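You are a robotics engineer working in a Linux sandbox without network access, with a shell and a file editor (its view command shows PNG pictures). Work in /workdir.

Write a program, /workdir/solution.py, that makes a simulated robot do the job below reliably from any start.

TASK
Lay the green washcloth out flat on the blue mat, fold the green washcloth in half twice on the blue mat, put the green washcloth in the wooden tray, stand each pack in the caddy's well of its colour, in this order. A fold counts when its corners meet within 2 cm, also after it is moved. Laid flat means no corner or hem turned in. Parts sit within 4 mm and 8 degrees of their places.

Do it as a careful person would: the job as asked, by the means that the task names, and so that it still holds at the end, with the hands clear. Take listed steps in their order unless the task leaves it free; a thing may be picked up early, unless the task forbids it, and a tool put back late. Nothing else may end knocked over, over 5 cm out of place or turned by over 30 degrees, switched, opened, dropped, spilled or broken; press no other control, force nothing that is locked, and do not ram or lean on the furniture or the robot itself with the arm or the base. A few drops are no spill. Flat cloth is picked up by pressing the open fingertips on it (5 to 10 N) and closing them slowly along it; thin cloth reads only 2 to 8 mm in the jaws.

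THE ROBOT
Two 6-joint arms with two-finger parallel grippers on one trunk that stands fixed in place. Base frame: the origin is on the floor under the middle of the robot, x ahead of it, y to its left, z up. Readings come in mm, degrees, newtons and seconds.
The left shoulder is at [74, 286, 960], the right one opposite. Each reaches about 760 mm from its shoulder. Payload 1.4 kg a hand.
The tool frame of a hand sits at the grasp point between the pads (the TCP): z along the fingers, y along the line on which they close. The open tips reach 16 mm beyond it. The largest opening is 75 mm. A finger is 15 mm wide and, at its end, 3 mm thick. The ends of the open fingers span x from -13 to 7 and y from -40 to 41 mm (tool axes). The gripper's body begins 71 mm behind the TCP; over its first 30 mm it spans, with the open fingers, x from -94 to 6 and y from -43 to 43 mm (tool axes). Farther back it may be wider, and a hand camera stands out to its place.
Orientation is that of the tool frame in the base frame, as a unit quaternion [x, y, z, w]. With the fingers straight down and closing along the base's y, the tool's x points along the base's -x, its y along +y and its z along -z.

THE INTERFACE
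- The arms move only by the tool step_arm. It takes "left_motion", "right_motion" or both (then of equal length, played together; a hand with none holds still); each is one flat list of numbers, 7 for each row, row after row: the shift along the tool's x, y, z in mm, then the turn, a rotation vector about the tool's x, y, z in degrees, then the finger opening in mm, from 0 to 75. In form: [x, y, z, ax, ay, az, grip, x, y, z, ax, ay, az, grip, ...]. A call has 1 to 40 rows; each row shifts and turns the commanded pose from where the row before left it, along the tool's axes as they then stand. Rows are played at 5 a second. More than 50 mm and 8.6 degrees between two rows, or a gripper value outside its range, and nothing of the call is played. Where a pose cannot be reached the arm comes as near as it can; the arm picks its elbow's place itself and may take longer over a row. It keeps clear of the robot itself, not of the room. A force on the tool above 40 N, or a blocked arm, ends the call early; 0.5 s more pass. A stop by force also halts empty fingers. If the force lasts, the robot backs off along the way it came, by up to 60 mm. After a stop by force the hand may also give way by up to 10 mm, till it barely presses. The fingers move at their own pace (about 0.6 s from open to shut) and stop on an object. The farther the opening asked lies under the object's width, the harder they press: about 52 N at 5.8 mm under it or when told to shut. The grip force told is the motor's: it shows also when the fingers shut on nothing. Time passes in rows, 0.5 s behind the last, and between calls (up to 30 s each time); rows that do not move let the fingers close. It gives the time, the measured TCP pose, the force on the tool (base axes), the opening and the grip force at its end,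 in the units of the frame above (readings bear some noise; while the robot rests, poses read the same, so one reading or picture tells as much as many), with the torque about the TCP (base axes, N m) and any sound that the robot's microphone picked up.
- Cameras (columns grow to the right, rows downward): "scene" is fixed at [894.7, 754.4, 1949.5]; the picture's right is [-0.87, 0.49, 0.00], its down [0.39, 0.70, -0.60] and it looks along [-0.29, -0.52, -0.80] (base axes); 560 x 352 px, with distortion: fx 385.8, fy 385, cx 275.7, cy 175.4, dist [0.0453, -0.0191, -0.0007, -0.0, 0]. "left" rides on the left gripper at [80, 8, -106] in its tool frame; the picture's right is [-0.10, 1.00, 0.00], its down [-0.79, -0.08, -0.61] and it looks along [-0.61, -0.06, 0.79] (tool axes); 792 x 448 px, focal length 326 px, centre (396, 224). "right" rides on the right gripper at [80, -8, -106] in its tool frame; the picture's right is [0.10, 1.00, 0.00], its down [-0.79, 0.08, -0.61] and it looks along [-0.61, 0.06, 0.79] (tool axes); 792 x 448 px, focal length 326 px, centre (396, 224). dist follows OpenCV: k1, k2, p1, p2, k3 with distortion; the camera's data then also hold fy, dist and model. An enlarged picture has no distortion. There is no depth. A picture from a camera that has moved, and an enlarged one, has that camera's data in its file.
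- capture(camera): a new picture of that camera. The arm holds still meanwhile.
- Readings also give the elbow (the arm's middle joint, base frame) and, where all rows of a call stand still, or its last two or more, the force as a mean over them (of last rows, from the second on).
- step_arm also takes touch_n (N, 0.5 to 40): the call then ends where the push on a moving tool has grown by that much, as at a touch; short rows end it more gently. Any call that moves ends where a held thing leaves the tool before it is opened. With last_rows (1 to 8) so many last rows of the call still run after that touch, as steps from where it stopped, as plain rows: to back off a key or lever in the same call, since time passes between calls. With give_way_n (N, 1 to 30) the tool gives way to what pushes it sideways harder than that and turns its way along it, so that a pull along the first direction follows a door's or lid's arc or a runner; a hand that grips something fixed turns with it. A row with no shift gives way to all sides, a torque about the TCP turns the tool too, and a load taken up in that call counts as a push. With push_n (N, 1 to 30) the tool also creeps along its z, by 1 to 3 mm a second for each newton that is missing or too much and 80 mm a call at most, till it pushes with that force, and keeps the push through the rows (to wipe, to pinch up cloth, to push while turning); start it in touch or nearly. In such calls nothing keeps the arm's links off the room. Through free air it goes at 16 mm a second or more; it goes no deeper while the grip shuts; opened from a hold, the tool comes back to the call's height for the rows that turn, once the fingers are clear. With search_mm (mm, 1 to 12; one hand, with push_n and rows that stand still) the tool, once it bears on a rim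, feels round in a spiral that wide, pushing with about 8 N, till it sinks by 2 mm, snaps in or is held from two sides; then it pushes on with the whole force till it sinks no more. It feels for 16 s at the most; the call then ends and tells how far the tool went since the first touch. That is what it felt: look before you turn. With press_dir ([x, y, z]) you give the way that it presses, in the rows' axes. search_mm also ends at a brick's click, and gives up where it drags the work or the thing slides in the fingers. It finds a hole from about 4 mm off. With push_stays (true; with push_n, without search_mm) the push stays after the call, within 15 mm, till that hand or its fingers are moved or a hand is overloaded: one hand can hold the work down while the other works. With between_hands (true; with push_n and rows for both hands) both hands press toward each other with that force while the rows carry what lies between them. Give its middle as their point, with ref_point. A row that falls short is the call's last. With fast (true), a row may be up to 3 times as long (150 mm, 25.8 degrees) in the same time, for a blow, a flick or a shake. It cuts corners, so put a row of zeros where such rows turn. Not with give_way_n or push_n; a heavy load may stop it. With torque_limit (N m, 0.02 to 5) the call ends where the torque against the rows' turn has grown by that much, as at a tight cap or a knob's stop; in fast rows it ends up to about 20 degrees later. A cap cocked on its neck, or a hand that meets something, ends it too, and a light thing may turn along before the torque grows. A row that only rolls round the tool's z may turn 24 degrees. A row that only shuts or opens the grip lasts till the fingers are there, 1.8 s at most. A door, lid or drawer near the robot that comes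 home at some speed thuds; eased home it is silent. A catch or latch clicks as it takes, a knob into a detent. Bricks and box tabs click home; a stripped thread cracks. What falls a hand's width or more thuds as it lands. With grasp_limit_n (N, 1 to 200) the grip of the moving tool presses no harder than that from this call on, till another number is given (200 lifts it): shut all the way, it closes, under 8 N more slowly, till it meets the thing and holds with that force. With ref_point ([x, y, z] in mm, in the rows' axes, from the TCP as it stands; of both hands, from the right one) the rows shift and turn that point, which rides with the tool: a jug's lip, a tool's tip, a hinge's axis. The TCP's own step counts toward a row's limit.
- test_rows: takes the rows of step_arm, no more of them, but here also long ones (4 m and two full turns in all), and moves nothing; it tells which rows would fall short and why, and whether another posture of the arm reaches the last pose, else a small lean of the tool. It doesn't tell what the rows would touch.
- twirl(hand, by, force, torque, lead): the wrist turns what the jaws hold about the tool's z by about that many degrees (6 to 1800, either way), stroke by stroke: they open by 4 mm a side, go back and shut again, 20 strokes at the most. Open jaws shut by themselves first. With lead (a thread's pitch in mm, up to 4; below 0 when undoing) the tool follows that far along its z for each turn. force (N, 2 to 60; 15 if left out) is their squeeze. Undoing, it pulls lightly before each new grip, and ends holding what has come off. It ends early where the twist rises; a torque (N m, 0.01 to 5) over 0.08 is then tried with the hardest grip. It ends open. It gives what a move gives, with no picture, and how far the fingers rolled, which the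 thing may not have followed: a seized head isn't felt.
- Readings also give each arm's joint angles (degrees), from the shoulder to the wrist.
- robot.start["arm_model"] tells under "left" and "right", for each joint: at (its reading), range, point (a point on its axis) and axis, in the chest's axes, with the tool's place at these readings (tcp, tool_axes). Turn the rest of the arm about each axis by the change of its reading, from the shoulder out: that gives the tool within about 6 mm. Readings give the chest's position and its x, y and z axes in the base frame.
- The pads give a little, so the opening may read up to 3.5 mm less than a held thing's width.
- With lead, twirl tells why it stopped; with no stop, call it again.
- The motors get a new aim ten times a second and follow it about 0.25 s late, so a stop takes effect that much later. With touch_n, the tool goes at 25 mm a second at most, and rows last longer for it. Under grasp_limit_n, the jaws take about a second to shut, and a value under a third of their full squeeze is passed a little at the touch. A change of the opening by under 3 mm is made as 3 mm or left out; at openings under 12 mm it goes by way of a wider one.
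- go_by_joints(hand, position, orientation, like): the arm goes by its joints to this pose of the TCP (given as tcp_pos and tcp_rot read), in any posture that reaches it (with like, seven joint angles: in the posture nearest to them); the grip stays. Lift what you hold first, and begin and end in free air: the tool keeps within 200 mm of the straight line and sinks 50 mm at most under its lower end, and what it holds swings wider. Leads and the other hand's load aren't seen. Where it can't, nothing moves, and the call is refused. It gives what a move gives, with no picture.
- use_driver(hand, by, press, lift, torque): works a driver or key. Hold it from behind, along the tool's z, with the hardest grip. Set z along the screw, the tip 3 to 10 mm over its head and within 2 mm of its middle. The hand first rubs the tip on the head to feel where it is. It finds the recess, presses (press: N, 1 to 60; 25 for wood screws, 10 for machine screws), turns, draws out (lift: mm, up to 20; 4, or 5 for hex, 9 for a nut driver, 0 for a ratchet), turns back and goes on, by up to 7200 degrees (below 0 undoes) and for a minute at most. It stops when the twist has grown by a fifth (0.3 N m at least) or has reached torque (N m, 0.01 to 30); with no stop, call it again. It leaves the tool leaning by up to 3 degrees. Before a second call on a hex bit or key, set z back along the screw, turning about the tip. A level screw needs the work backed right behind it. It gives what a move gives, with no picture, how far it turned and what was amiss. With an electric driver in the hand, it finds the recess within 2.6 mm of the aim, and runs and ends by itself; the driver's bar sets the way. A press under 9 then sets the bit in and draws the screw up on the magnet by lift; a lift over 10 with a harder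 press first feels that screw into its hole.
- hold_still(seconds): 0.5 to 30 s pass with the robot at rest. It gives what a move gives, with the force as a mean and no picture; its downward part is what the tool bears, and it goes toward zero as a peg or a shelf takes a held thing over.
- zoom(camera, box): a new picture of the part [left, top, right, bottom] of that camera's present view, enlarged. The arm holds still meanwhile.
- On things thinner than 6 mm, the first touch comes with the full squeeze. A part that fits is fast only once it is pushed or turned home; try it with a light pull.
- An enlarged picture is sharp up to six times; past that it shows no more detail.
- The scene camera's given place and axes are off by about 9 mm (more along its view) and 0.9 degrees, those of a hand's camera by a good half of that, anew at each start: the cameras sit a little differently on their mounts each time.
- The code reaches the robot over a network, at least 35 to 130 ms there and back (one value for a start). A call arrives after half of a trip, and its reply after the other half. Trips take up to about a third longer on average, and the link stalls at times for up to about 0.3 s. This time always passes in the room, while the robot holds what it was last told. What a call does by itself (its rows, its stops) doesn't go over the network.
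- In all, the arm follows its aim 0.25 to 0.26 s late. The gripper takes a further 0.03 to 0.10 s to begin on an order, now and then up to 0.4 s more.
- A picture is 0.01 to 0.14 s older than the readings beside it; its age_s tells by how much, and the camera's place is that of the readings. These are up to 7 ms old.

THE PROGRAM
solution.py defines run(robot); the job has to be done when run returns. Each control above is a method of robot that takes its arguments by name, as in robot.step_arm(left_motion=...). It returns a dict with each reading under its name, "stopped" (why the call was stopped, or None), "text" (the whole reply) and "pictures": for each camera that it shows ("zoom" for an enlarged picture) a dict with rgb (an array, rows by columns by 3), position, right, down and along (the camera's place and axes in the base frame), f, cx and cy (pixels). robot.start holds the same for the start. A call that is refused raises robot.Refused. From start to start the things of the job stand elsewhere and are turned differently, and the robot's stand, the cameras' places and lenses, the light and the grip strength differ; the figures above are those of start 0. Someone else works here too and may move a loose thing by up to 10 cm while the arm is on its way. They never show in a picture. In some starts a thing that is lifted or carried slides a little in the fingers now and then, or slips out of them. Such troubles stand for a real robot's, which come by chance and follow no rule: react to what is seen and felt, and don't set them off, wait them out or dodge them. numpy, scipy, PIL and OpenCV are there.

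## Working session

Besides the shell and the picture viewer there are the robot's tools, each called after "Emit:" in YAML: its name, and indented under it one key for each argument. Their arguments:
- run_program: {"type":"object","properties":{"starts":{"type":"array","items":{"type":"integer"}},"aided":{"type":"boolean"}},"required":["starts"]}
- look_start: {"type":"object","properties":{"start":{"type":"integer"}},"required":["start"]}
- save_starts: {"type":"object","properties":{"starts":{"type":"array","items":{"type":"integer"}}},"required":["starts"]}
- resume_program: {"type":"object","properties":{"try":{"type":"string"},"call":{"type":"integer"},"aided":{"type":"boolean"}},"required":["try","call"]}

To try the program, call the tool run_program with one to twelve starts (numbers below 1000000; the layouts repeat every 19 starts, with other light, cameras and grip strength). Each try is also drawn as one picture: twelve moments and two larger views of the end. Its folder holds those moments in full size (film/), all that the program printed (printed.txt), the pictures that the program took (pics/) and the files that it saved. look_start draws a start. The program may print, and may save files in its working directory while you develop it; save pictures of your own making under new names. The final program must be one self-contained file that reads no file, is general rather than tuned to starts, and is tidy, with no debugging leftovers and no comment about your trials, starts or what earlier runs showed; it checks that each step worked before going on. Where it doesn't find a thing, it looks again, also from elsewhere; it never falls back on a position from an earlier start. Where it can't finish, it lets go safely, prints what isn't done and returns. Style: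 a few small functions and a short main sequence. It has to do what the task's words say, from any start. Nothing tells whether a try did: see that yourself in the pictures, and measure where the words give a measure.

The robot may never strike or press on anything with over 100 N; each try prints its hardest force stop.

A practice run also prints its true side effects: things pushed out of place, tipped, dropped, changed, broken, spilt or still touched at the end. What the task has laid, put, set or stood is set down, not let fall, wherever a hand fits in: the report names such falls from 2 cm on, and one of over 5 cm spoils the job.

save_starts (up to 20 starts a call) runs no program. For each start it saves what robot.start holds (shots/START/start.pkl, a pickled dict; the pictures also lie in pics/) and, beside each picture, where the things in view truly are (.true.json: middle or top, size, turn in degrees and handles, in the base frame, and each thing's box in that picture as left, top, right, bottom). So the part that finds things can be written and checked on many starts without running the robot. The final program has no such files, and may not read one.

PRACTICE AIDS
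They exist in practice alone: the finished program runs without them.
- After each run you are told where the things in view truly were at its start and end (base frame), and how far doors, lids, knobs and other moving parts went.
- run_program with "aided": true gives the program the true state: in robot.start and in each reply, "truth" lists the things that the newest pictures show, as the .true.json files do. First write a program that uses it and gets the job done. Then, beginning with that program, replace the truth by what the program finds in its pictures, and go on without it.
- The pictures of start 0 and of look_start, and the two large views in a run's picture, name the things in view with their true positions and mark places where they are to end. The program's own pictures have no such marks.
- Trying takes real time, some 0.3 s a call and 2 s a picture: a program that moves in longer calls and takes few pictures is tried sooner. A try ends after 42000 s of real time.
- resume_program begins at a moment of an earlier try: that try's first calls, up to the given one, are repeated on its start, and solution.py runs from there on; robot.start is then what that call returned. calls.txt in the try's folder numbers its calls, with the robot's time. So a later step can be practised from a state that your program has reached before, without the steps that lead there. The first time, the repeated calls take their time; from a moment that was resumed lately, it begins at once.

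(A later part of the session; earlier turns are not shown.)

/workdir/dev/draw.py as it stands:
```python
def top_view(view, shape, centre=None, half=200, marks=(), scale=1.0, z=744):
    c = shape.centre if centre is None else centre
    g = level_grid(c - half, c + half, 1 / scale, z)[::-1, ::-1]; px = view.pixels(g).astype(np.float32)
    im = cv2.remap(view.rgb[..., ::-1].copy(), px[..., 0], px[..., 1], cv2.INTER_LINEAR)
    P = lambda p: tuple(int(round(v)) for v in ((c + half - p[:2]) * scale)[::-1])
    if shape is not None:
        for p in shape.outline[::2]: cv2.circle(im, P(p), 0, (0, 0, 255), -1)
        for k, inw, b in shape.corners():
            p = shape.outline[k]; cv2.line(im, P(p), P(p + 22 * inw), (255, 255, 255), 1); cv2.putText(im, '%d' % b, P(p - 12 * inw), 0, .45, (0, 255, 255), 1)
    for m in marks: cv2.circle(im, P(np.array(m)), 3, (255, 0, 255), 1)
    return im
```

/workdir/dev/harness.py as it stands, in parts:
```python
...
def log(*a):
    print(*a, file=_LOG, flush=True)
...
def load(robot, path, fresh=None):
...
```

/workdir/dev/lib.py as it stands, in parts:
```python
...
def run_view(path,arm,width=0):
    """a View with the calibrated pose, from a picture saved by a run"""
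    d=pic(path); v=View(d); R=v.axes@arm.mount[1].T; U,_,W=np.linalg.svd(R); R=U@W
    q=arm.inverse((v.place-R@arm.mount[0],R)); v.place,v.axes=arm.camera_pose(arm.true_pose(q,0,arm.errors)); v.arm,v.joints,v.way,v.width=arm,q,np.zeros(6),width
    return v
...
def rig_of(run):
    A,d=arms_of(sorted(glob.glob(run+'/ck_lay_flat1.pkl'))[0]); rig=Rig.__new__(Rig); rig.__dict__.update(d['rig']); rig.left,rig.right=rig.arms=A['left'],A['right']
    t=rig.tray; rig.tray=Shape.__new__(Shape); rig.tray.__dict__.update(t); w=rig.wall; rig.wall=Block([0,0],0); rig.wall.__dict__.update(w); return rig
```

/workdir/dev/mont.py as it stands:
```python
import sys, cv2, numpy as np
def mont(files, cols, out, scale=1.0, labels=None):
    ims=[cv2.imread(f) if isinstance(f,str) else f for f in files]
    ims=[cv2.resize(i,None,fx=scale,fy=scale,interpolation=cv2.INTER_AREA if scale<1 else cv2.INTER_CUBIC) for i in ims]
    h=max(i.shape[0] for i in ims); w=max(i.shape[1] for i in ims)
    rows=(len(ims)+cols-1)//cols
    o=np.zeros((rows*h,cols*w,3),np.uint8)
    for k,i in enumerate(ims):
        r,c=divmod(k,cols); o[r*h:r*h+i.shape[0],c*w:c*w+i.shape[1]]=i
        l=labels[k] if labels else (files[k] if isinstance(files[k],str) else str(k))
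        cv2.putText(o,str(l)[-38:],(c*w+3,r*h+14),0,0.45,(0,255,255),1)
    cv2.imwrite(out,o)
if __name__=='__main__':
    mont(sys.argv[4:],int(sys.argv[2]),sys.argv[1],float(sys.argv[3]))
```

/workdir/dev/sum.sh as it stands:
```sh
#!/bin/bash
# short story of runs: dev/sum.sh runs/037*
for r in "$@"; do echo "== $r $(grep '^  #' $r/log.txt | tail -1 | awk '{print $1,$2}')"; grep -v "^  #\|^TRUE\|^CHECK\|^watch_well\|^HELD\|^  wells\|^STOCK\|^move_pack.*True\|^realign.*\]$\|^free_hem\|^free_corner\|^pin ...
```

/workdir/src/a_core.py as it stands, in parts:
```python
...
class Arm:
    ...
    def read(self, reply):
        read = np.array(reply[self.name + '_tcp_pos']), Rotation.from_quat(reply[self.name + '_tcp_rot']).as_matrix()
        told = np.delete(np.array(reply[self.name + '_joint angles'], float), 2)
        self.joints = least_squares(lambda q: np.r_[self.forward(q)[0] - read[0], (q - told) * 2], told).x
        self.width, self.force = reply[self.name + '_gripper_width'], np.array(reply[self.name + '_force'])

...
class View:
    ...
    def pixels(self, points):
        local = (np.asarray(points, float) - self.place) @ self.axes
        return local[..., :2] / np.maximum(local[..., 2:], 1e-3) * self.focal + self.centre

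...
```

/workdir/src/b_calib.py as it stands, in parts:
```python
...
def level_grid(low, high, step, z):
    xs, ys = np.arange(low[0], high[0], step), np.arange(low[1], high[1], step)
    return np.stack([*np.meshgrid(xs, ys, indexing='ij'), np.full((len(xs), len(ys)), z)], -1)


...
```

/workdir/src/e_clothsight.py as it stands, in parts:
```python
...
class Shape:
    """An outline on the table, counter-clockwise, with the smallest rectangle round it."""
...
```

Emit:
run_program:
  starts: [7,8,10,17]
  aided: true

```text
start 7: the program ran to its end; ended at 1198 s after 419 calls; force stops 0; side effects: none; picture: runs/056_start7/film.png
truly, at the start (base frame, mm): green washcloth middle [468.0, 354.0, 755.0], its own corners [[539.0, 348.0, 761.0], [537.0, 283.0, 745.0], [476.0, 233.0, 745.0], [353.0, 431.0, 745.0]], 45% lying open; blue mat top [528.0, 0.0, 741.0], turned -90.0 degrees; towel basket top [681.0, 336.0, 745.0], turned -76.0 degrees; baby shampoo bottle middle [350.0, -275.0, 795.0], turned -99.0 degrees; hair rinse bottle middle [361.0, -427.0, 790.0], turned 9.0 degrees; curl spray can middle [450.0, -422.0, 792.0], turned 77.0 degrees; hair butter jar middle [446.0, -221.0, 767.0], turned -83.0 degrees; scalp oil bottle middle [453.0, -281.0, 775.0], turned 92.0 degrees; hair foam bottle middle [588.0, -463.0, 782.0], turned 94.0 degrees; white hair wash caddy middle [588.0, -310.0, 755.0], turned -90.0 degrees
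truly, at the end (base frame, mm): green washcloth middle [454.0, -27.0, 759.0], its own corners [[351.0, 13.0, 747.0], [390.0, -4.0, 744.0], [515.0, -4.0, 744.0], [384.0, -50.0, 745.0]], 30% lying open; blue mat top [528.0, 0.0, 741.0], turned -90.0 degrees; towel basket top [681.0, 336.0, 745.0], turned -76.0 degrees; baby shampoo bottle middle [350.0, -275.0, 795.0], turned -99.0 degrees; hair rinse bottle middle [361.0, -427.0, 790.0], turned 9.0 degrees; curl spray can middle [450.0, -422.0, 792.0], turned 77.0 degrees; hair butter jar middle [446.0, -221.0, 767.0], turned -83.0 degrees; scalp oil bottle middle [453.0, -281.0, 775.0], turned 92.0 degrees; hair foam bottle middle [588.0, -463.0, 782.0], turned 94.0 degrees; white hair wash caddy middle [588.0, -310.0, 755.0], turned -90.0 degrees
EXC the washcloth could not be laid flat

start 8: the program ran to its end; ended at 608 s after 332 calls; force stops 0; side effects: none; picture: runs/056_start8/film.png
truly, at the start (base frame, mm): green washcloth middle [438.0, 342.0, 754.0], its own corners [[512.0, 321.0, 749.0], [491.0, 260.0, 745.0], [349.0, 223.0, 743.0], [360.0, 471.0, 744.0]], 52% lying open; blue mat top [528.0, 0.0, 741.0], turned -90.0 degrees; towel basket top [759.0, 311.0, 745.0], turned -116.0 degrees; baby shampoo bottle middle [339.0, -211.0, 795.0], turned -20.0 degrees; hair rinse bottle middle [446.0, -381.0, 790.0], turned -113.0 degrees; curl spray can middle [464.0, -273.0, 792.0], turned -147.0 degrees; hair butter jar middle [383.0, -380.0, 767.0], turned -8.0 degrees; scalp oil bottle middle [356.0, -489.0, 775.0], turned 51.0 degrees; hair foam bottle middle [363.0, -299.0, 782.0], turned 100.0 degrees; white hair wash caddy middle [588.0, -310.0, 755.0], turned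 -90.0 degrees
truly, at the end (base frame, mm): green washcloth middle [773.0, 308.0, 762.0], its own corners [[710.0, 251.0, 758.0], [708.0, 278.0, 752.0], [705.0, 250.0, 772.0], [694.0, 255.0, 762.0]], 27% lying open; blue mat top [528.0, 0.0, 741.0], turned -90.0 degrees; towel basket top [759.0, 311.0, 745.0], turned -116.0 degrees; baby shampoo bottle middle [627.0, -245.0, 800.0], turned -32.0 degrees; hair rinse bottle middle [628.0, -310.0, 795.0], turned -102.0 degrees; curl spray can middle [627.0, -374.0, 797.0], turned -159.0 degrees; hair butter jar middle [559.0, -245.0, 772.0], turned 13.0 degrees; scalp oil bottle middle [559.0, -311.0, 780.0], turned 98.0 degrees; hair foam bottle middle [560.0, -373.0, 787.0], turned 91.0 degrees; white hair wash caddy middle [588.0, -310.0, 755.0], turned -90.0 degrees; yellow toddler t-shirt middle [547.0, 641.0, 760.0], its own corners (two of the hem, then the upper outer ends) [[502.0, 663.0, 741.0], [534.0, 659.0, 742.0], [485.0, 672.0, 743.0], [577.0, 588.0, 741.0]], the middle of its top edge [554.0, 711.0, 742.0], 28% lying open
done

start 10: the program ran to its end; ended at 1020 s after 618 calls; force stops 0; side effects: none; picture: runs/056_start10/film.png
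truly, at the start (base frame, mm): green washcloth middle [384.0, 284.0, 755.0], its own corners [[459.0, 289.0, 771.0], [459.0, 212.0, 743.0], [385.0, 157.0, 743.0], [272.0, 369.0, 744.0]], 48% lying open; blue mat top [478.0, -100.0, 741.0], turned -90.0 degrees; towel basket top [657.0, 241.0, 745.0], turned -116.0 degrees; baby shampoo bottle middle [362.0, -326.0, 795.0], turned 29.0 degrees; hair rinse bottle middle [347.0, -442.0, 790.0], turned -17.0 degrees; curl spray can middle [272.0, -307.0, 792.0], turned 62.0 degrees; hair butter jar middle [315.0, -528.0, 767.0], turned -25.0 degrees; scalp oil bottle middle [284.0, -359.0, 775.0], turned -90.0 degrees; hair foam bottle middle [391.0, -552.0, 782.0], turned 150.0 degrees; white hair wash caddy middle [538.0, -410.0, 755.0], turned -90.0 degrees; wooden tray middle [657.0, 241.0, 760.0], turned -116.0 degrees
truly, at the end (base frame, mm): green washcloth middle [664.0, 246.0, 759.0], its own corners [[583.0, 215.0, 765.0], [591.0, 220.0, 748.0], [596.0, 211.0, 785.0], [580.0, 211.0, 776.0]], 25% lying open; blue mat top [478.0, -100.0, 741.0], turned -90.0 degrees; towel basket top [657.0, 241.0, 745.0], turned -116.0 degrees; baby shampoo bottle middle [576.0, -347.0, 800.0], turned 30.0 degrees; hair rinse bottle middle [577.0, -409.0, 795.0], turned -33.0 degrees; curl spray can middle [574.0, -473.0, 797.0], turned 107.0 degrees; hair butter jar middle [509.0, -345.0, 772.0], turned 10.0 degrees; scalp oil bottle middle [508.0, -410.0, 780.0], turned -121.0 degrees; hair foam bottle middle [508.0, -474.0, 787.0], turned 166.0 degrees; white hair wash caddy middle [536.0, -409.0, 755.0], turned -91.0 degrees; yellow toddler t-shirt middle [497.0, 542.0, 760.0], its own corners (two of the hem,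 then the upper outer ends) [[452.0, 563.0, 741.0], [484.0, 559.0, 742.0], [435.0, 572.0, 743.0], [527.0, 488.0, 741.0]], the middle of its top edge [504.0, 611.0, 742.0], 28% lying open
done

start 17: the program ran to its end; ended at 631 s after 402 calls; force stops 0; side effects: none; picture: runs/056_start17/film.png
truly, at the start (base frame, mm): green washcloth middle [439.0, 270.0, 754.0], its own corners [[523.0, 257.0, 750.0], [484.0, 188.0, 744.0], [343.0, 147.0, 743.0], [364.0, 400.0, 743.0]], 54% lying open; blue mat top [528.0, -100.0, 741.0], turned -90.0 degrees; towel basket top [761.0, 214.0, 745.0], turned -120.0 degrees; baby shampoo bottle middle [407.0, -476.0, 795.0], turned 48.0 degrees; hair rinse bottle middle [475.0, -429.0, 790.0], turned -8.0 degrees; curl spray can middle [423.0, -338.0, 792.0], turned 132.0 degrees; hair butter jar middle [352.0, -406.0, 767.0], turned -1.0 degrees; scalp oil bottle middle [318.0, -312.0, 775.0], turned 162.0 degrees; hair foam bottle middle [349.0, -549.0, 782.0], turned -160.0 degrees; white hair wash caddy middle [588.0, -410.0, 755.0], turned -90.0 degrees
truly, at the end (base frame, mm): green washcloth middle [763.0, 215.0, 761.0], its own corners [[680.0, 203.0, 748.0], [690.0, 193.0, 767.0], [680.0, 191.0, 758.0], [682.0, 187.0, 752.0]], 25% lying open; blue mat top [528.0, -100.0, 741.0], turned -90.0 degrees; towel basket top [761.0, 214.0, 745.0], turned -120.0 degrees; baby shampoo bottle middle [628.0, -346.0, 800.0], turned 69.0 degrees; hair rinse bottle middle [630.0, -409.0, 795.0], turned 28.0 degrees; curl spray can middle [628.0, -475.0, 797.0], turned 91.0 degrees; hair butter jar middle [560.0, -347.0, 772.0], turned 13.0 degrees; scalp oil bottle middle [560.0, -410.0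, 780.0], turned 152.0 degrees; hair foam bottle middle [560.0, -474.0, 787.0], turned -138.0 degrees; white hair wash caddy middle [588.0, -410.0, 755.0], turned -90.0 degrees; yellow toddler t-shirt middle [547.0, 541.0, 760.0], its own corners (two of the hem, then the upper outer ends) [[502.0, 563.0, 741.0], [534.0, 559.0, 742.0], [485.0, 572.0, 743.0], [577.0, 488.0, 741.0]], the middle of its top edge [554.0, 611.0, 742.0], 28% lying open
done
```

```bash
cd /workdir; W=135 dev/sum.sh runs/056*; python3 dev/foldstat.py '056*'
```

```text
== runs/056_start10 #618 t=1019.8
SEE 1 S([382.7, 272.5] [198.2, 229.8] yaw 9.4 a 0.52 u 0) v2 lack 52.2 fill 0.743 [771.0, 743.0, 743.0, 744.0] 0.48 spread 244
drag (left ([381.0, 178.0] R(-76,0)) ([504.0, -121.8, 784.8] R(-73,36))) -> True
SEE 2 S([482.7, 22.2] [278.7, 253.7] yaw -32.8 a 0.80 u 0) v3 lack 96.5 fill 0.733 [744.0, 743.0, 757.0, 744.0] 0.78 spread 367
take_hem (-27.61 1) -> True
SEE 3 S([418.3, -72.4] [260.6, 258.0] yaw -0.2 a 0.99 u 0) v3 lack 8.8 fill 0.955 [748.0, 748.0, 746.0, 746.0] 0.98 spread 361
take_hem (-0.23 1) -> True
fold_once  -> False
    fold_once D(-129,121|747) C(122,132|746) B(131,-126|745) A(-123,-127|748)
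SEE 4 S([417.6, -71.3] [259.8, 257.0] yaw -0.0 a 1.00 u 0) v3 lack 8.2 fill 0.962 [747.0, 746.0, 745.0, 748.0] 0.99 spread 359
take_hem (-0.00 1) -> True
    fold_once D(20,124|755) C(17,125|744) B(-14,-131|744) A(-24,-117|749)
SEE 5 S([376.5, -61.2] [133.9, 269.2] yaw -10.0 a 0.51 u 0) v3 lack 13.9 fill 0.921 [755.0, 744.0, 744.0, 749.0] 0.51 spread 258
    fold_again D(-4,-1|751) C(-6,-4|744) B(8,-3|768) A(3,8|763)
SEE 6 S([386.4, -8.2] [145.0, 140.3] yaw -13.7 a 0.27 u 0) v4 lack 20.7 fill 0.849 [751.0, 744.0, 768.0, 763.0] 0.27 spread 16
gather (left ([347.4, 52.5] R(-59,33))) -> True
    into_tray D(-5,-0|765) C(2,6|748) B(9,-1|785) A(-7,-5|776)
SEE 7 S([675.5, 245.1] [138.9, 131.7] yaw -17.7 a 0.26 u 0) v2 lack 14.9 fill 0.907 [765.0, 748.0, 785.0, 776.0] 0.25 spread 16
move_pack ((yellow teal purple orange green red) teal 53.00 ([348.5, -441.8, 810.0] R(-26,21)) ([576.9, -409.5, 815.0] R(-12,21))) -> F
move_pack ((yellow teal purple orange green red) green 44.00 ([282.7, -360.5, 788.0] R(-15,7)) ([507.5, -409.4, 793.0] R(-14,7))) -> Fa
move_pack ((yellow teal purple orange green red) green 42.00 ([329.0, -346.5, 761.0] R(15,32)) ([416.7, -100.8, 783.0] R(29,58))) -> Fa
VERDICT spread 16 y1/0 t2/0 p0/0 o0/0 g1/0 r2/0
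  #514 t=792.6 rt=1.9 step_arm 8  stopped in row 7 (right hand): the held thing left the tool; the commanded pose is now the measured one
== runs/056_start17 #402 t=631.1
SEE 1 S([441.8, 246.4] [228.1, 251.0] yaw -18.5 a 0.63 u 0) v2 lack 93.5 fill 0.713 [750.0, 744.0, 743.0, 743.0] 0.54 spread 254
take_hem (-4.99 1) -> True
SEE 2 S([476.4, -78.3] [258.4, 257.4] yaw -1.6 a 0.99 u 0) v2 lack 9.9 fill 0.959 [744.0, 745.0, 745.0, 744.0] 0.99 spread 363
take_hem (-1.58 1) -> True
    fold_once D(-5,125|744) C(9,-131|745) B(1,-120|750) A(-4,125|752)
SEE 3 S([455.0, -86.5] [133.0, 267.3] yaw -0.4 a 0.51 u 0) v2 lack 13.3 fill 0.932 [744.0, 745.0, 750.0, 752.0] 0.5 spread 257
slide (S([455.0, -86.5] [133.0, 267.3] yaw -0.4 a 0.51 u 0) [478.4, -109.9] 30.43) -> True
fold_again  -> False
    fold_again D(-59,110|744) C(66,-115|745) B(53,-107|750) A(-59,111|751)
SEE 4 S([477.8, -107.5] [131.2, 267.5] yaw 26.6 a 0.50 u 0) v2 lack 15.7 fill 0.926 [744.0, 745.0, 750.0, 751.0] 0.51 spread 258
    fold_again D(-1,-2|744) C(5,-3|763) B(-1,4|759) A(-3,2|749)
SEE 5 S([448.4, -52.1] [132.4, 131.8] yaw 37.7 a 0.26 u 0) v1 lack 6.3 fill 0.954 [744.0, 763.0, 759.0, 749.0] 0.27 spread 10
gather (left ([383.7, -46.8] R(-7,39))) -> True
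    into_tray D(3,9|748) C(5,-5|767) B(-4,-0|758) A(-5,-5|752)
SEE 6 S([781.3, 216.1] [154.0, 140.9] yaw -29.5 a 0.30 u 0) v2 lack 29.5 fill 0.890 [748.0, 767.0, 758.0, 752.0] 0.25 spread 16
VERDICT spread 16 y1/0 t3/0 p1/0 o1/0 g0/0 r0/0
== runs/056_start7 #419 t=1198.1
SEE 1 S([474.9, 335.8] [197.4, 221.4] yaw 9.4 a 0.49 u 0) v2 lack 53.0 fill 0.726 [761.0, 745.0, 745.0, 745.0] 0.45 spread 236
drag (left ([475.1, 245.2] R(-67,0)) ([530.2, -55.5, 784.8] R(-82,36))) -> True
SEE 2 S([533.2, 94.6] [281.5, 257.7] yaw -38.8 a 0.86 u 0) v2 lack 76.3 fill 0.765 [744.0, 744.0, 758.0, 745.0] 0.82 spread 366
take_hem (-34.79 1) -> True
SEE 3 S([474.7, -0.6] [263.5, 257.8] yaw -2.0 a 1.01 u 0) v2 lack 8.2 fill 0.959 [744.0, 744.0, 745.0, 744.0] 0.99 spread 361
take_hem (-1.95 1) -> True
    fold_once D(6,128|750) C(3,123|746) B(-1,-132|744) A(-8,-119|749)
SEE 4 S([438.9, 18.7] [133.5, 265.1] yaw -4.7 a 0.52 u 0) v3 lack 8.8 fill 0.947 [750.0, 746.0, 744.0, 749.0] 0.51 spread 259
set_down ((left)) -> False
fold_again  -> False
    fold_again D(-5,129|750) C(-8,123|746) B(12,-130|744) A(1,-122|747)
SEE 5 S([439.5, -2.3] [130.8, 269.8] yaw -3.1 a 0.51 u 0) v1 lack 16.2 fill 0.934 [750.0, 746.0, 744.0, 747.0] 0.51 spread 260
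    fold_again D(19,4|748) C(14,-2|744) B(-17,-6|754) A(-16,4|745)
SEE 6 S([435.1, 69.3] [154.2, 141.6] yaw 6.8 a 0.29 u 0) v2 lack 31.5 fill 0.867 [748.0, 744.0, 754.0, 745.0] 0.3 spread 38
SEE 7 S([433.6, 70.9] [160.6, 148.6] yaw 7.5 a 0.32 u 0) v2 lack 30.9 fill 0.859 [748.0, 744.0, 754.0, 745.0] 0.3 spread 38
drag (left ([485.8, 21.8] R(-44,9)) ([583.7, -86.7, 783.9] R(-46,45))) -> True
SEE 8 S([581.2, -68.3] [182.7, 135.1] yaw -0.8 a 0.29 u 0) v1 lack 51.3 fill 0.766 [744.0, 744.0, 746.0, 745.0] 0.26 spread 82
drag (left ([508.4, -22.2] R(-37,21)) ([421.5, 395.1, 784.0] R(-71,0))) -> True
SEE 9 S([478.7, 299.5] [143.1, 269.4] yaw 0.2 a 0.55 u 0) v1 lack 17.4 fill 0.913 [744.0, 748.0, 761.0, 746.0] 0.5 spread 257
drag (left ([533.3, 183.2] R(-48,6)) ([585.3, -114.1, 783.1] R(-60,51))) -> True
SEE 10 S([584.7, 8.7] [149.3, 275.0] yaw -13.1 a 0.57 u 0) v2 lack 22.4 fill 0.899 [744.0, 744.0, 753.0, 749.0] 0.52 spread 272
take_hem (-16.62 1) -> True
SEE 11 S([406.2, 6.4] [141.5, 268.5] yaw 4.8 a 0.54 u 0) v2 lack 19.8 fill 0.910 [744.0, 744.0, 756.0, 754.0] 0.51 spread 258
drag (left ([434.9, 125.6] R(56,0)) ([421.5, 395.1, 784.0] R(88,0))) -> True
SEE 12 S([434.4, 284.1] [143.7, 270.5] yaw 31.4 a 0.55 u 0) v2 lack 15.4 fill 0.909 [744.0, 746.0, 752.0, 752.0] 0.53 spread 268
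drag (right ([445.1, 166.6] R(65,30)) ([561.1, -94.2, 784.3] R(-236,3))) -> True
SEE 13 S([527.8, -9.6] [139.6, 276.9] yaw 43.4 a 0.52 u 0) v2 lack 13.6 fill 0.860 [771.0, 758.0, 753.0, 750.0] 0.48 spread 240
drag (left ([477.0, 105.7] R(-89,0)) ([421.5, 395.1, 784.0] R(-75,0))) -> True
SEE 14 S([460.0, 285.4] [268.6, 142.5] yaw -39.3 a 0.54 u 0) v2 lack 15.5 fill 0.909 [748.0, 749.0, 753.0, 750.0] 0.52 spread 263
drag (left ([507.8, 178.2] R(-91,0)) ([558.7, -55.2, 784.5] R(-74,39))) -> True
SEE 15 S([548.1, 40.6] [274.8, 135.3] yaw -44.3 a 0.53 u 0) v2 lack 9.3 fill 0.919 [762.0, 749.0, 754.0, 751.0] 0.51 spread 256
drag (left ([432.6, 84.6] R(3,0)) ([381.5, -94.9, 784.0] R(39,0))) -> True
SEE 16 S([454.9, -22.3] [150.8, 224.4] yaw -8.0 a 0.39 u 0) v1 lack 71.9 fill 0.741 [744.0, 744.0, 760.0, 756.0] 0.37 spread 204
drag (left ([412.5, 79.7] R(-51,0)) ([617.5, 64.4, 784.5] R(-66,39))) -> True
SEE 17 S([601.6, 3.7] [212.9, 153.3] yaw 21.7 a 0.37 u 0) v1 lack 64.4 fill 0.738 [744.0, 744.0, 760.0, 755.0] 0.34 spread 186
drag (right ([497.2, 25.7] R(-26,21)) ([381.5, -4.9, 784.0] R(2,0))) -> True
SEE 18 S([480.0, 0.1] [247.6, 151.8] yaw 34.8 a 0.43 u 0) v3 lack 67.1 fill 0.740 [744.0, 743.0, 767.0, 755.0] 0.41 spread 247
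drag (left ([534.4, 104.2] R(-99,12)) ([381.5, -4.9, 784.0] R(-54,0))) -> True
SEE 19 S([492.5, 12.1] [250.7, 147.7] yaw 44.1 a 0.36 u 0) v3 lack 90.3 fill 0.621 [758.0, 755.0, 744.0, 744.0] 0.33 spread 247
drag (right ([523.7, 116.1] R(83,42)) ([381.5, -94.9, 784.0] R(-232,0))) -> True
SEE 20 S([432.8, -116.0] [143.4, 182.8] yaw 13.2 a 0.29 u 0) v2 lack 54.5 fill 0.722 [755.0, 748.0, 745.0, 754.0] 0.31 spread 227
drag (right ([367.5, -60.9] R(-32,0)) ([502.9, 79.6, 785.3] R(-77,21))) -> True
SEE 21 S([486.5, 9.6] [210.1, 142.1] yaw 43.7 a 0.32 u 0) v2 lack 63.8 fill 0.689 [746.0, 755.0, 744.0, 758.0] 0.31 spread 187
drag (left ([385.2, -11.7] R(-2,0)) ([381.5, -34.9, 784.0] R(23,0))) -> True
SEE 22 S([431.5, -18.6] [151.0, 137.9] yaw -14.8 a 0.24 u 0) v2 lack 36.7 fill 0.751 [799.0, 744.0, 745.0, 746.0] 0.23 spread 142
drag (right ([492.5, 16.3] R(41,15)) ([554.7, 79.7, 785.0] R(39,33))) -> True
SEE 23 S([518.0, 22.2] [146.8, 215.3] yaw -2.9 a 0.35 u 0) v1 lack 65.5 fill 0.711 [747.0, 746.0, 744.0, 744.0] 0.33 spread 173
drag (right ([471.3, -61.3] R(86,0)) ([411.5, -64.9, 784.0] R(41,0))) -> True
SEE 24 S([501.9, -10.8] [161.8, 236.5] yaw -27.7 a 0.40 u 0) v1 lack 92.9 fill 0.679 [749.0, 745.0, 744.0, 744.0] 0.35 spread 227
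drag (left ([408.1, -71.8] R(38,3)) ([381.5, -4.9, 784.0] R(-3,0))) -> True
<run_path>.GiveUp: the washcloth could not be laid flat
== runs/056_start8 #332 t=608.3
SEE 1 S([425.4, 337.4] [213.7, 248.0] yaw -6.2 a 0.58 u 0) v3 lack 57.5 fill 0.708 [749.0, 745.0, 743.0, 744.0] 0.52 spread 248
drag (right ([352.0, 242.5] R(75,33)) ([551.3, -124.1, 784.0] R(-240,0))) -> True
SEE 2 S([530.0, 24.8] [281.3, 256.5] yaw -34.8 a 0.84 u 0) v2 lack 91.6 fill 0.754 [744.0, 744.0, 759.0, 744.0] 0.81 spread 365
take_hem (-30.28 1) -> True
SEE 3 S([458.7, 7.6] [257.9, 255.6] yaw -1.2 a 0.98 u 0) v3 lack 8.5 fill 0.962 [745.0, 744.0, 744.0, 744.0] 0.98 spread 362
take_hem (-1.22 1) -> True
    fold_once D(5,126|751) C(7,127|746) B(-4,-130|744) A(-8,-122|748)
SEE 4 S([429.2, 8.3] [129.8, 263.7] yaw -4.1 a 0.50 u 0) v3 lack 8.4 fill 0.950 [751.0, 746.0, 744.0, 748.0] 0.51 spread 258
    fold_again D(1,-0|751) C(3,-0|745) B(-4,-6|762) A(-0,6|760)
SEE 5 S([428.5, 66.4] [129.5, 134.0] yaw -11.7 a 0.25 u 0) v1 lack 9.9 fill 0.931 [751.0, 745.0, 762.0, 760.0] 0.27 spread 12
gather (left ([392.4, 121.3] R(-57,36))) -> True
    into_tray D(7,-6|758) C(-0,20|752) B(2,-8|772) A(-9,-6|762)
SEE 6 S([792.7, 299.1] [154.4, 145.2] yaw -11.0 a 0.29 u 0) v2 lack 24.8 fill 0.848 [758.0, 752.0, 772.0, 762.0] 0.27 spread 28
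VERDICT spread 28 y1/0 t1/0 p0/0 o1/0 g1/0 r1/0
056_start10  f1 L(  3, -1) R(-12, 12) | 2-1(  2,  3) 3-4( -5, 11) 4-1( 14,  1) sp 15 | tray 16 dz 37
056_start17  f1 L(  1, -0) R( -8, 11) | 2-1( -2,  4) 3-4( -6,  7) 4-1(  6, -1) sp  9 | tray 16 dz 19
056_start7   f1 L(  3,  5) R( -7, 13) | 2-1(  5,  6) 3-4(  1, 10) 4-1(-31, -4) sp 37 
056_start8   f1 L( -2, -1) R( -4,  8) | 2-1( -2,  0) 3-4(  4, 12) 4-1( -7, -6) sp 13 | tray 28 dz 20
mean [ 1.2  0.9 -7.8 11.   0.8  3.2 -1.5 10.  -4.5 -2.5 18.6]
sd   [ 2.   2.5  2.7  1.9  2.9  2.2  4.2  1.9 17.   2.7 11. ]
```

```bash
cd /workdir && python3 dev/flapstat.py '056*' '052*'; awk '/CHECKPOINT fold_again1/,/^SEE 6/' runs/056_start7/log.txt | cut -c1-175 | grep -v "capture"; ls runs/056_start7/pics/*.png | sed 's/.*\///' | sed -n 48,75p | tr '\n' ' '
```

```text
052_start11 r seenL-L1 (  5,  1) seenR-L4 (  3,  7) fit1 ( -1, -2) drag ( -1,-10) fit2 ( -3,-10) goal-L1 ( 54,-32) L4-goal (-54, 32) L3-goal (-46, 45) 4-1 (  0,  0)
052_start15 l seenL-L1 (  4, -2) seenR-L4 (  3,  3) fit1 (  1, -3) drag ( -9, -8) fit2 ( -1,-12) goal-L1 ( 64,-40) L4-goal (-61, 33) L3-goal (-51, 47) 4-1 (  3, -8)
052_start18 r seenL-L1 (  1, -2) seenR-L4 ( -1,  5) fit1 (  3, -1) drag ( -7,-13) fit2 ( -1, -2) goal-L1 ( 58,-26) L4-goal (-61, 29) L3-goal (-51, 38) 4-1 ( -3,  4)
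052_start5  l seenL-L1 (  4,  1) seenR-L4 (  2,  6) fit1 ( -1, -4) drag ( -6,-14) fit2 ( -0,-12) goal-L1 ( 62,-31) L4-goal (-57, 34) L3-goal (-50, 45) 4-1 (  4,  3)
056_start10 l seenL-L1 (  3,  2) seenR-L4 (-11, 12) fit1 ( -1, -2) drag ( -3,-13) fit2 ( -3,-14) goal-L1 ( 55,-32) L4-goal (-41, 34) L3-goal (-46, 45) 4-1 ( 14,  1)
056_start17 r seenL-L1 (  4, -1) seenR-L4 ( -4,  9) fit1 (  0, -1) drag ( -9,-27) fit2 ( -3, -7) goal-L1 ( 62,-15) L4-goal (-56, 14) L3-goal (-62, 22) 4-1 (  6, -1)
056_start7  l seenL-L1 (  4,  3) seenR-L4 (-11,  8) fit1 ( 25, -0) drag (  3,-10) fit2 (  3, -8) goal-L1 ( 56,-29) L4-goal (-88, 25) L3-goal (-51, 35) 4-1 (-32, -4)
056_start8  l seenL-L1 (  1, -0) seenR-L4 (  4,  6) fit1 (  1, -6) drag (  4,  0) fit2 (  1, -9) goal-L1 ( 50,-44) L4-goal (-57, 38) L3-goal (-54, 49) 4-1 ( -7, -5)
CHECKPOINT fold_again1 102
  #103 t=187.9 rt=3.3 step_arm 25  l:[418.4, -81.1, 836.3] F[-1.7, 3.3, -0.6] w54.0
realign (S([438.9, 18.7] [133.5, 265.1] yaw -4.7 a 0.52 u 0) [368.9, -106.7] 100) -> [2.6, -3.5, 0.0]
  #105 t=189.6 rt=1.0 step_arm 5 {'grasp_limit_n': 200} l:[421.2, -85.4, 792.5] F[-0.8, -0.4, -0.3] w54.0
  #106 t=191.1 rt=0.9 step_arm 4  l:[421.7, -87.5, 792.6] F[-0.1, 0.1, -0.3] w54.0
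  #107 t=192.9 rt=2.5 step_arm 6  l:[420.0, -88.8, 762.5] F[-0.4, 1.0, 7.2] w53.7
  #108 t=196.5 rt=11.2 step_arm 13  l:[428.3, -72.7, 764.2] F[1.4, -2.9, 2.3] w5.1
  #109 t=197.7 rt=4.2 step_arm 3  l:[427.5, -77.0, 774.8] F[-2.2, 2.4, 0.0] w5.1
pinch ({left:([422.7, -97.2] R(-5,25))} [389.1, 149.7]) -> True
  #110 t=199.5 rt=4.5 step_arm 5  l:[427.4, -76.8, 774.8] F[-0.5, 0.6, -0.9] w29.7
  #111 t=201.4 rt=3.3 step_arm 7  l:[427.9, -73.9, 867.9] F[1.8, -1.7, -0.2] w29.7
  #112 t=206.2 rt=2.8 step_arm 21  l:[292.5, 377.5, 994.3] F[-0.2, -0.7, -0.3] w29.7
set_down ((left)) -> False
fold_again (S([438.9, 18.7] [133.5, 265.1] yaw -4.7 a 0.52 u 0)) -> False
TRUE fold_again [[385, 136, 750], [381, 130, 746], [380, -124, 744], [370, -115, 747]] mid [440.   5. 748.] open 0.51 top 763.0 spread 260
    fold_again D(-5,129|750) C(-8,123|746) B(12,-130|744) A(1,-122|747)
  #115 t=212.4 rt=3.7 step_arm 27  l:[403.3, 144.2, 992.2] F[-0.3, -0.4, 0.0] w0.0 r:[292.7, -375.0, 1000.0] F[-1.2, 0.4, -1.0] w39.7
SEE 5 S([439.5, -2.3] [130.8, 269.8] yaw -3.1 a 0.51 u 0) views 1 lack 16.2 fill 0.934 [[385, 136], [381, 130], [380, -124], [370, -115]] [750.0, 746.0, 744.0, 747.0] 0.51 spr
CHECKPOINT fold_again2 116
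  #117 t=218.5 rt=3.5 step_arm 27  l:[419.2, -90.4, 837.8] F[1.0, -0.1, 1.1] w54.3
realign (S([439.5, -2.3] [130.8, 269.8] yaw -3.1 a 0.51 u 0) [368.8, -115.3] 100) -> [25.2, -1.8, 5.2]
  #119 t=220.1 rt=1.3 step_arm 5 {'grasp_limit_n': 200} l:[444.1, -89.6, 781.7] F[0.9, -1.4, 0.2] w54.3
  #120 t=221.5 rt=1.4 step_arm 4  l:[443.4, -92.3, 785.0] F[1.5, -1.4, -0.6] w54.3
  #121 t=223.2 rt=2.4 step_arm 6  l:[444.1, -99.2, 763.2] F[-1.2, 2.7, 2.1] w54.3
  #122 t=226.4 rt=11.2 step_arm 13  l:[449.0, -78.4, 763.4] F[1.7, -2.6, 0.8] w6.5
  #123 t=227.5 rt=3.8 step_arm 3  l:[449.0, -81.9, 778.6] F[-1.9, 2.4, 0.7] w6.5
pinch ({left:([445.0, -103.4] R(-4,28))} [385.0, 133.2]) -> True
  #124 t=231.5 rt=15.6 step_arm 17  l:[432.2, 85.3, 814.4] F[0.8, -0.8, 0.5] w6.2
realign (S([439.5, -2.3] [130.8, 269.8] yaw -3.1 a 0.51 u 0) [385.0, 133.2] 100) -> [2.2, -8.3, -1.3]
  #126 t=233.4 rt=8.9 step_arm 6  l:[437.1, 110.0, 774.2] F[-1.8, -0.3, 1.2] w6.2
  #127 t=234.7 rt=6.2 step_arm 4  l:[438.5, 106.6, 771.8] F[0.2, 1.0, 0.4] w6.2
  #128 t=236.5 rt=5.7 step_arm 6  l:[435.9, 98.2, 778.2] F[-0.9, 0.8, -0.3] w36.2
  #129 t=239.1 rt=6.5 step_arm 10  l:[436.2, 124.7, 862.1] F[-0.4, 0.0, -0.1] w36.2
fold_again (S([439.5, -2.3] [130.8, 269.8] yaw -3.1 a 0.51 u 0)) -> True
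TRUE fold_again [[388, 126, 748], [383, 120, 744], [351, 118, 754], [353, 128, 745]] mid [432.  68. 753.] open 0.3 top 774.0 spread 38
    fold_again D(19,4|748) C(14,-2|744) B(-17,-6|754) A(-16,4|745)
  #132 t=245.9 rt=4.3 step_arm 29  l:[431.4, 79.6, 900.1] F[-0.6, 0.0, 0.3] w0.0 r:[292.9, -375.9, 1000.6] F[1.5, 0.5, 0.9] w39.7
  #134 t=248.0 rt=1.3 step_arm 5  l:[431.5, 79.9, 900.3] F[1.0, -0.9, -0.4] w75.1
SEE 6 S([435.1, 69.3] [154.2, 141.6] yaw 6.8 a 0.29 u 0) views 2 lack 31.5 fill 0.867 [[388, 126], [383, 120], [351, 118], [353, 128]] [748.0, 744.0, 754.0, 745.0] 0.3 spread 
149_left.png 154_scene.png 155_scene.png 157_left.png 159_left.png 160_scene.png 162_left.png 164_left.png 178_scene.png 180_left.png 193_scene.png 195_left.png 209_scene.png 211_left.png 213_left.png 215_left.png 216_right.png 227_scene.png 229_left.png 231_left.png 243_scene.png 245_left.png 247_left.png 262_scene.png 264_left.png 266_left.png 278_scene.png 280_left.png 
```

```bash
cd /workdir && ls runs/056_start7/pics/*.png | sed 's/.*\///' | sed -n 38,50p | tr '\n' ' '; cat > /tmp/pics.py <<'E'
import re,glob,sys
def pic_of(run):
    """call number -> picture file"""
    calls=[int(l.split()[0][1:]) for l in open(run+'/log.txt') if l.startswith('  #') and (' capture ' in l or ' zoom ' in l)]
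    files=sorted(f for f in glob.glob(run+'/pics/*.png') if not f.split('/')[-1].startswith('000'))
    return calls,files
if __name__=='__main__':
    c,f=pic_of(sys.argv[1]); print(len(c),len(f)); print(list(zip(c,[x[-13:] for x in f]))[30:45])
E
python3 /tmp/pics.py runs/056_start7; head -5 runs/056_start7/calls.txt; grep -c . runs/056_start7/calls.txt
```

```text
114_scene.png 115_scene.png 117_left.png 119_left.png 122_left.png 124_left.png 135_scene.png 136_scene.png 138_left.png 141_left.png 149_left.png 154_scene.png 155_scene.png 101 101
[(86, '/104_left.png'), (87, '105_right.png'), (89, '/107_left.png'), (90, '108_right.png'), (95, '114_scene.png'), (96, '115_scene.png'), (98, '/117_left.png'), (100, '/119_left.png'), (102, '/122_left.png'), (104, '/124_left.png'), (113, '135_scene.png'), (114, '136_scene.png'), (116, '/138_left.png'), (118, '/141_left.png'), (125, '/149_left.png')]
1 2.8 s step_arm
2 4.4 s step_arm
3 8.3 s step_arm
4 8.4 s capture
5 10.4 s step_arm
419
```

```bash
cd /workdir && cat >> dev/lib.py <<'E'

def pic_of(run):
    calls=[int(l.split()[0][1:]) for l in open(run+'/log.txt') if l.startswith('  #') and (' capture ' in l or ' zoom ' in l)]
    return dict(zip(calls,sorted(f for f in glob.glob(run+'/pics/*.png') if not f.split('/')[-1].startswith('000'))))
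def shape_of(run,n):
    d,C=pickle.load(open(run+'/sh_%02d.pkl'%n,'rb')); s=Shape.__new__(Shape); s.__dict__.update(d); return s,C
def rect(v,c,half=110,step=0.7,z=747):
    g=level_grid(c-half,c+half,step,z)[::-1,::-1]; px=v.pixels(g).astype(np.float32)
    return cv2.remap(v.rgb[...,::-1].copy(),px[...,0],px[...,1],cv2.INTER_LINEAR),lambda p:tuple(int(round(x)) for x in ((c+half-p[:2])/step)[::-1])
def realigns(run):
    """each realign call of a run: stage, shape, true corners, view, point, fit"""
    import re
    rig=rig_of(run); P=pic_of(run); n=call=w=0; stage=''
    for l in open(run+'/log.txt'):
        if l.startswith('SEE'): n=int(l.split()[1])
        if l.startswith('CHECKPOINT'): stage=l.split()[1]; k=0
        if l.startswith('  #'):
            call=int(l.split()[0][1:]); m=re.findall(r' w(-?[\d.]+)',l); w=float(m[0]) if m else w
        if l.startswith('realign'):
            f=P[call]; arm=rig.left if 'left' in f else rig.right; s,C=shape_of(run,n); k+=1
            yield stage,k,s,C,run_view(f,arm,w),np.array(eval(re.search(r'\) (\[.*?\]) 100',l)[1])),eval(l.split('->')[1])
E
cat > /tmp/t.py <<'E'
exec(open('/workdir/dev/lib.py').read())
ims=[];lab=[]
for run in sorted(glob.glob('runs/056*'))+['runs/052_start15']:
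    for stage,k,s,C,v,p,fit in realigns(run):
        if stage.startswith('fold_again') and k==1:
            im,P=rect(v,p+[50,30],100,0.62)
            for q in s.outline: cv2.circle(im,P(q),0,(0,0,255),-1)
            for q in C: cv2.circle(im,P(q),3,(255,0,255),1)
            ims.append(im); lab.append(run[5:]+str(fit))
mont(ims,4,'/tmp/m2.png',1,lab)
E
python3 /tmp/t.py
```

```text
(no output)
```

View /tmp/m2.png

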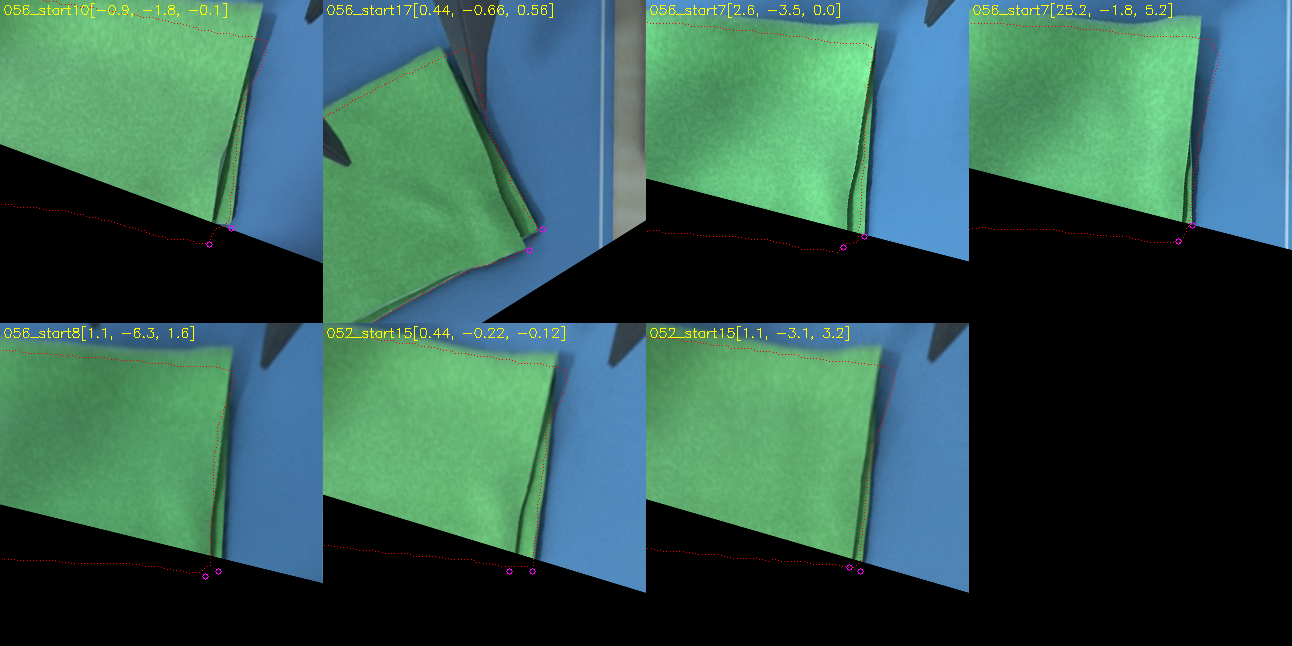

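```bash
cd /workdir && grep -h "CHECKPOINT into_tray" runs/056*/log.txt; awk '/CHECKPOINT into_tray1/,/^SEE/' runs/056_start8/log.txt | cut -c1-150 | grep -v "capture" | tail -18; python3 dev/mont.py /tmp/m2.png 4 0.9 runs/056_start8/t_05.png runs/056_start8/t_06.png runs/056_start10/t_06.png runs/056_start10/t_07.png runs/056_start17/t_05.png runs/056_start17/t_06.png runs/056_start7/t_06.png runs/056_start7/t_11.png
```

```text
CHECKPOINT into_tray1 170
CHECKPOINT into_tray1 114
CHECKPOINT into_tray1 124
  #129 t=257.8 rt=1.0 step_arm 5 {'grasp_limit_n': 200} l:[384.0, 128.9, 787.7] F[-1.0, 0.7, -0.9] w72.0
  #130 t=259.3 rt=1.0 step_arm 4  l:[387.9, 128.6, 789.8] F[-0.1, -0.7, 0.1] w72.0
  #131 t=260.9 rt=3.5 step_arm 5  l:[386.8, 127.4, 762.2] F[-3.1, 2.8, 10.1] w72.0
  #132 t=264.2 rt=11.0 step_arm 13  l:[388.5, 126.3, 762.4] F[-2.4, 3.3, 7.5] w25.0
  #133 t=265.2 rt=3.7 step_arm 2  l:[388.3, 126.0, 770.9] F[0.5, -0.1, -1.1] w24.3
  #134 t=267.5 rt=10.1 step_arm 3 {'grasp_limit_n': 5} l:[389.2, 126.4, 771.4] F[-0.8, -0.5, -0.1] w12.8
gather (left ([392.4, 121.3] R(-57,36))) -> True
  #135 t=270.7 rt=15.7 step_arm 13  l:[417.6, 91.7, 941.9] F[-1.5, 1.8, -1.6] w7.7
  #136 t=276.6 rt=22.6 step_arm 26  l:[762.8, 326.4, 963.9] F[-1.8, 0.4, -1.1] w7.0
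  #137 t=280.7 rt=15.1 step_arm 17  l:[694.3, 280.2, 789.2] F[-2.7, 0.3, -0.3] w7.0
  #138 t=287.7 rt=22.2 step_arm 5 {'grasp_limit_n': 200} l:[692.0, 279.0, 784.7] F[-1.7, 0.2, 0.0] w56.0
  #139 t=290.7 rt=6.8 step_arm 11  l:[669.3, 272.3, 896.3] F[-3.0, 1.1, -1.2] w56.0
into_tray (S([428.5, 66.4] [129.5, 134.0] yaw -11.7 a 0.25 u 0)) -> True
TRUE into_tray [[703, 247, 758], [701, 274, 752], [698, 246, 772], [687, 251, 762]] mid [766. 304. 762.] open 0.27 top 782.0 spread 28
    into_tray D(7,-6|758) C(-0,20|752) B(2,-8|772) A(-9,-6|762)
  #142 t=293.3 rt=1.5 step_arm 7  l:[566.9, 311.1, 951.9] F[0.6, 0.3, 0.1] w0.0 r:[304.6, -377.0, 997.3] F[-0.8, 0.1, -0.3] w40.0
  #144 t=296.0 rt=1.3 step_arm 5  l:[567.0, 311.9, 948.3] F[-0.2, -0.1, 0.6] w74.9
SEE 6 S([792.7, 299.1] [154.4, 145.2] yaw -11.0 a 0.29 u 0) views 2 lack 24.8 fill 0.848 [[703, 247], [701, 274], [698, 246], [687, 251]] [758.0, 752.
```

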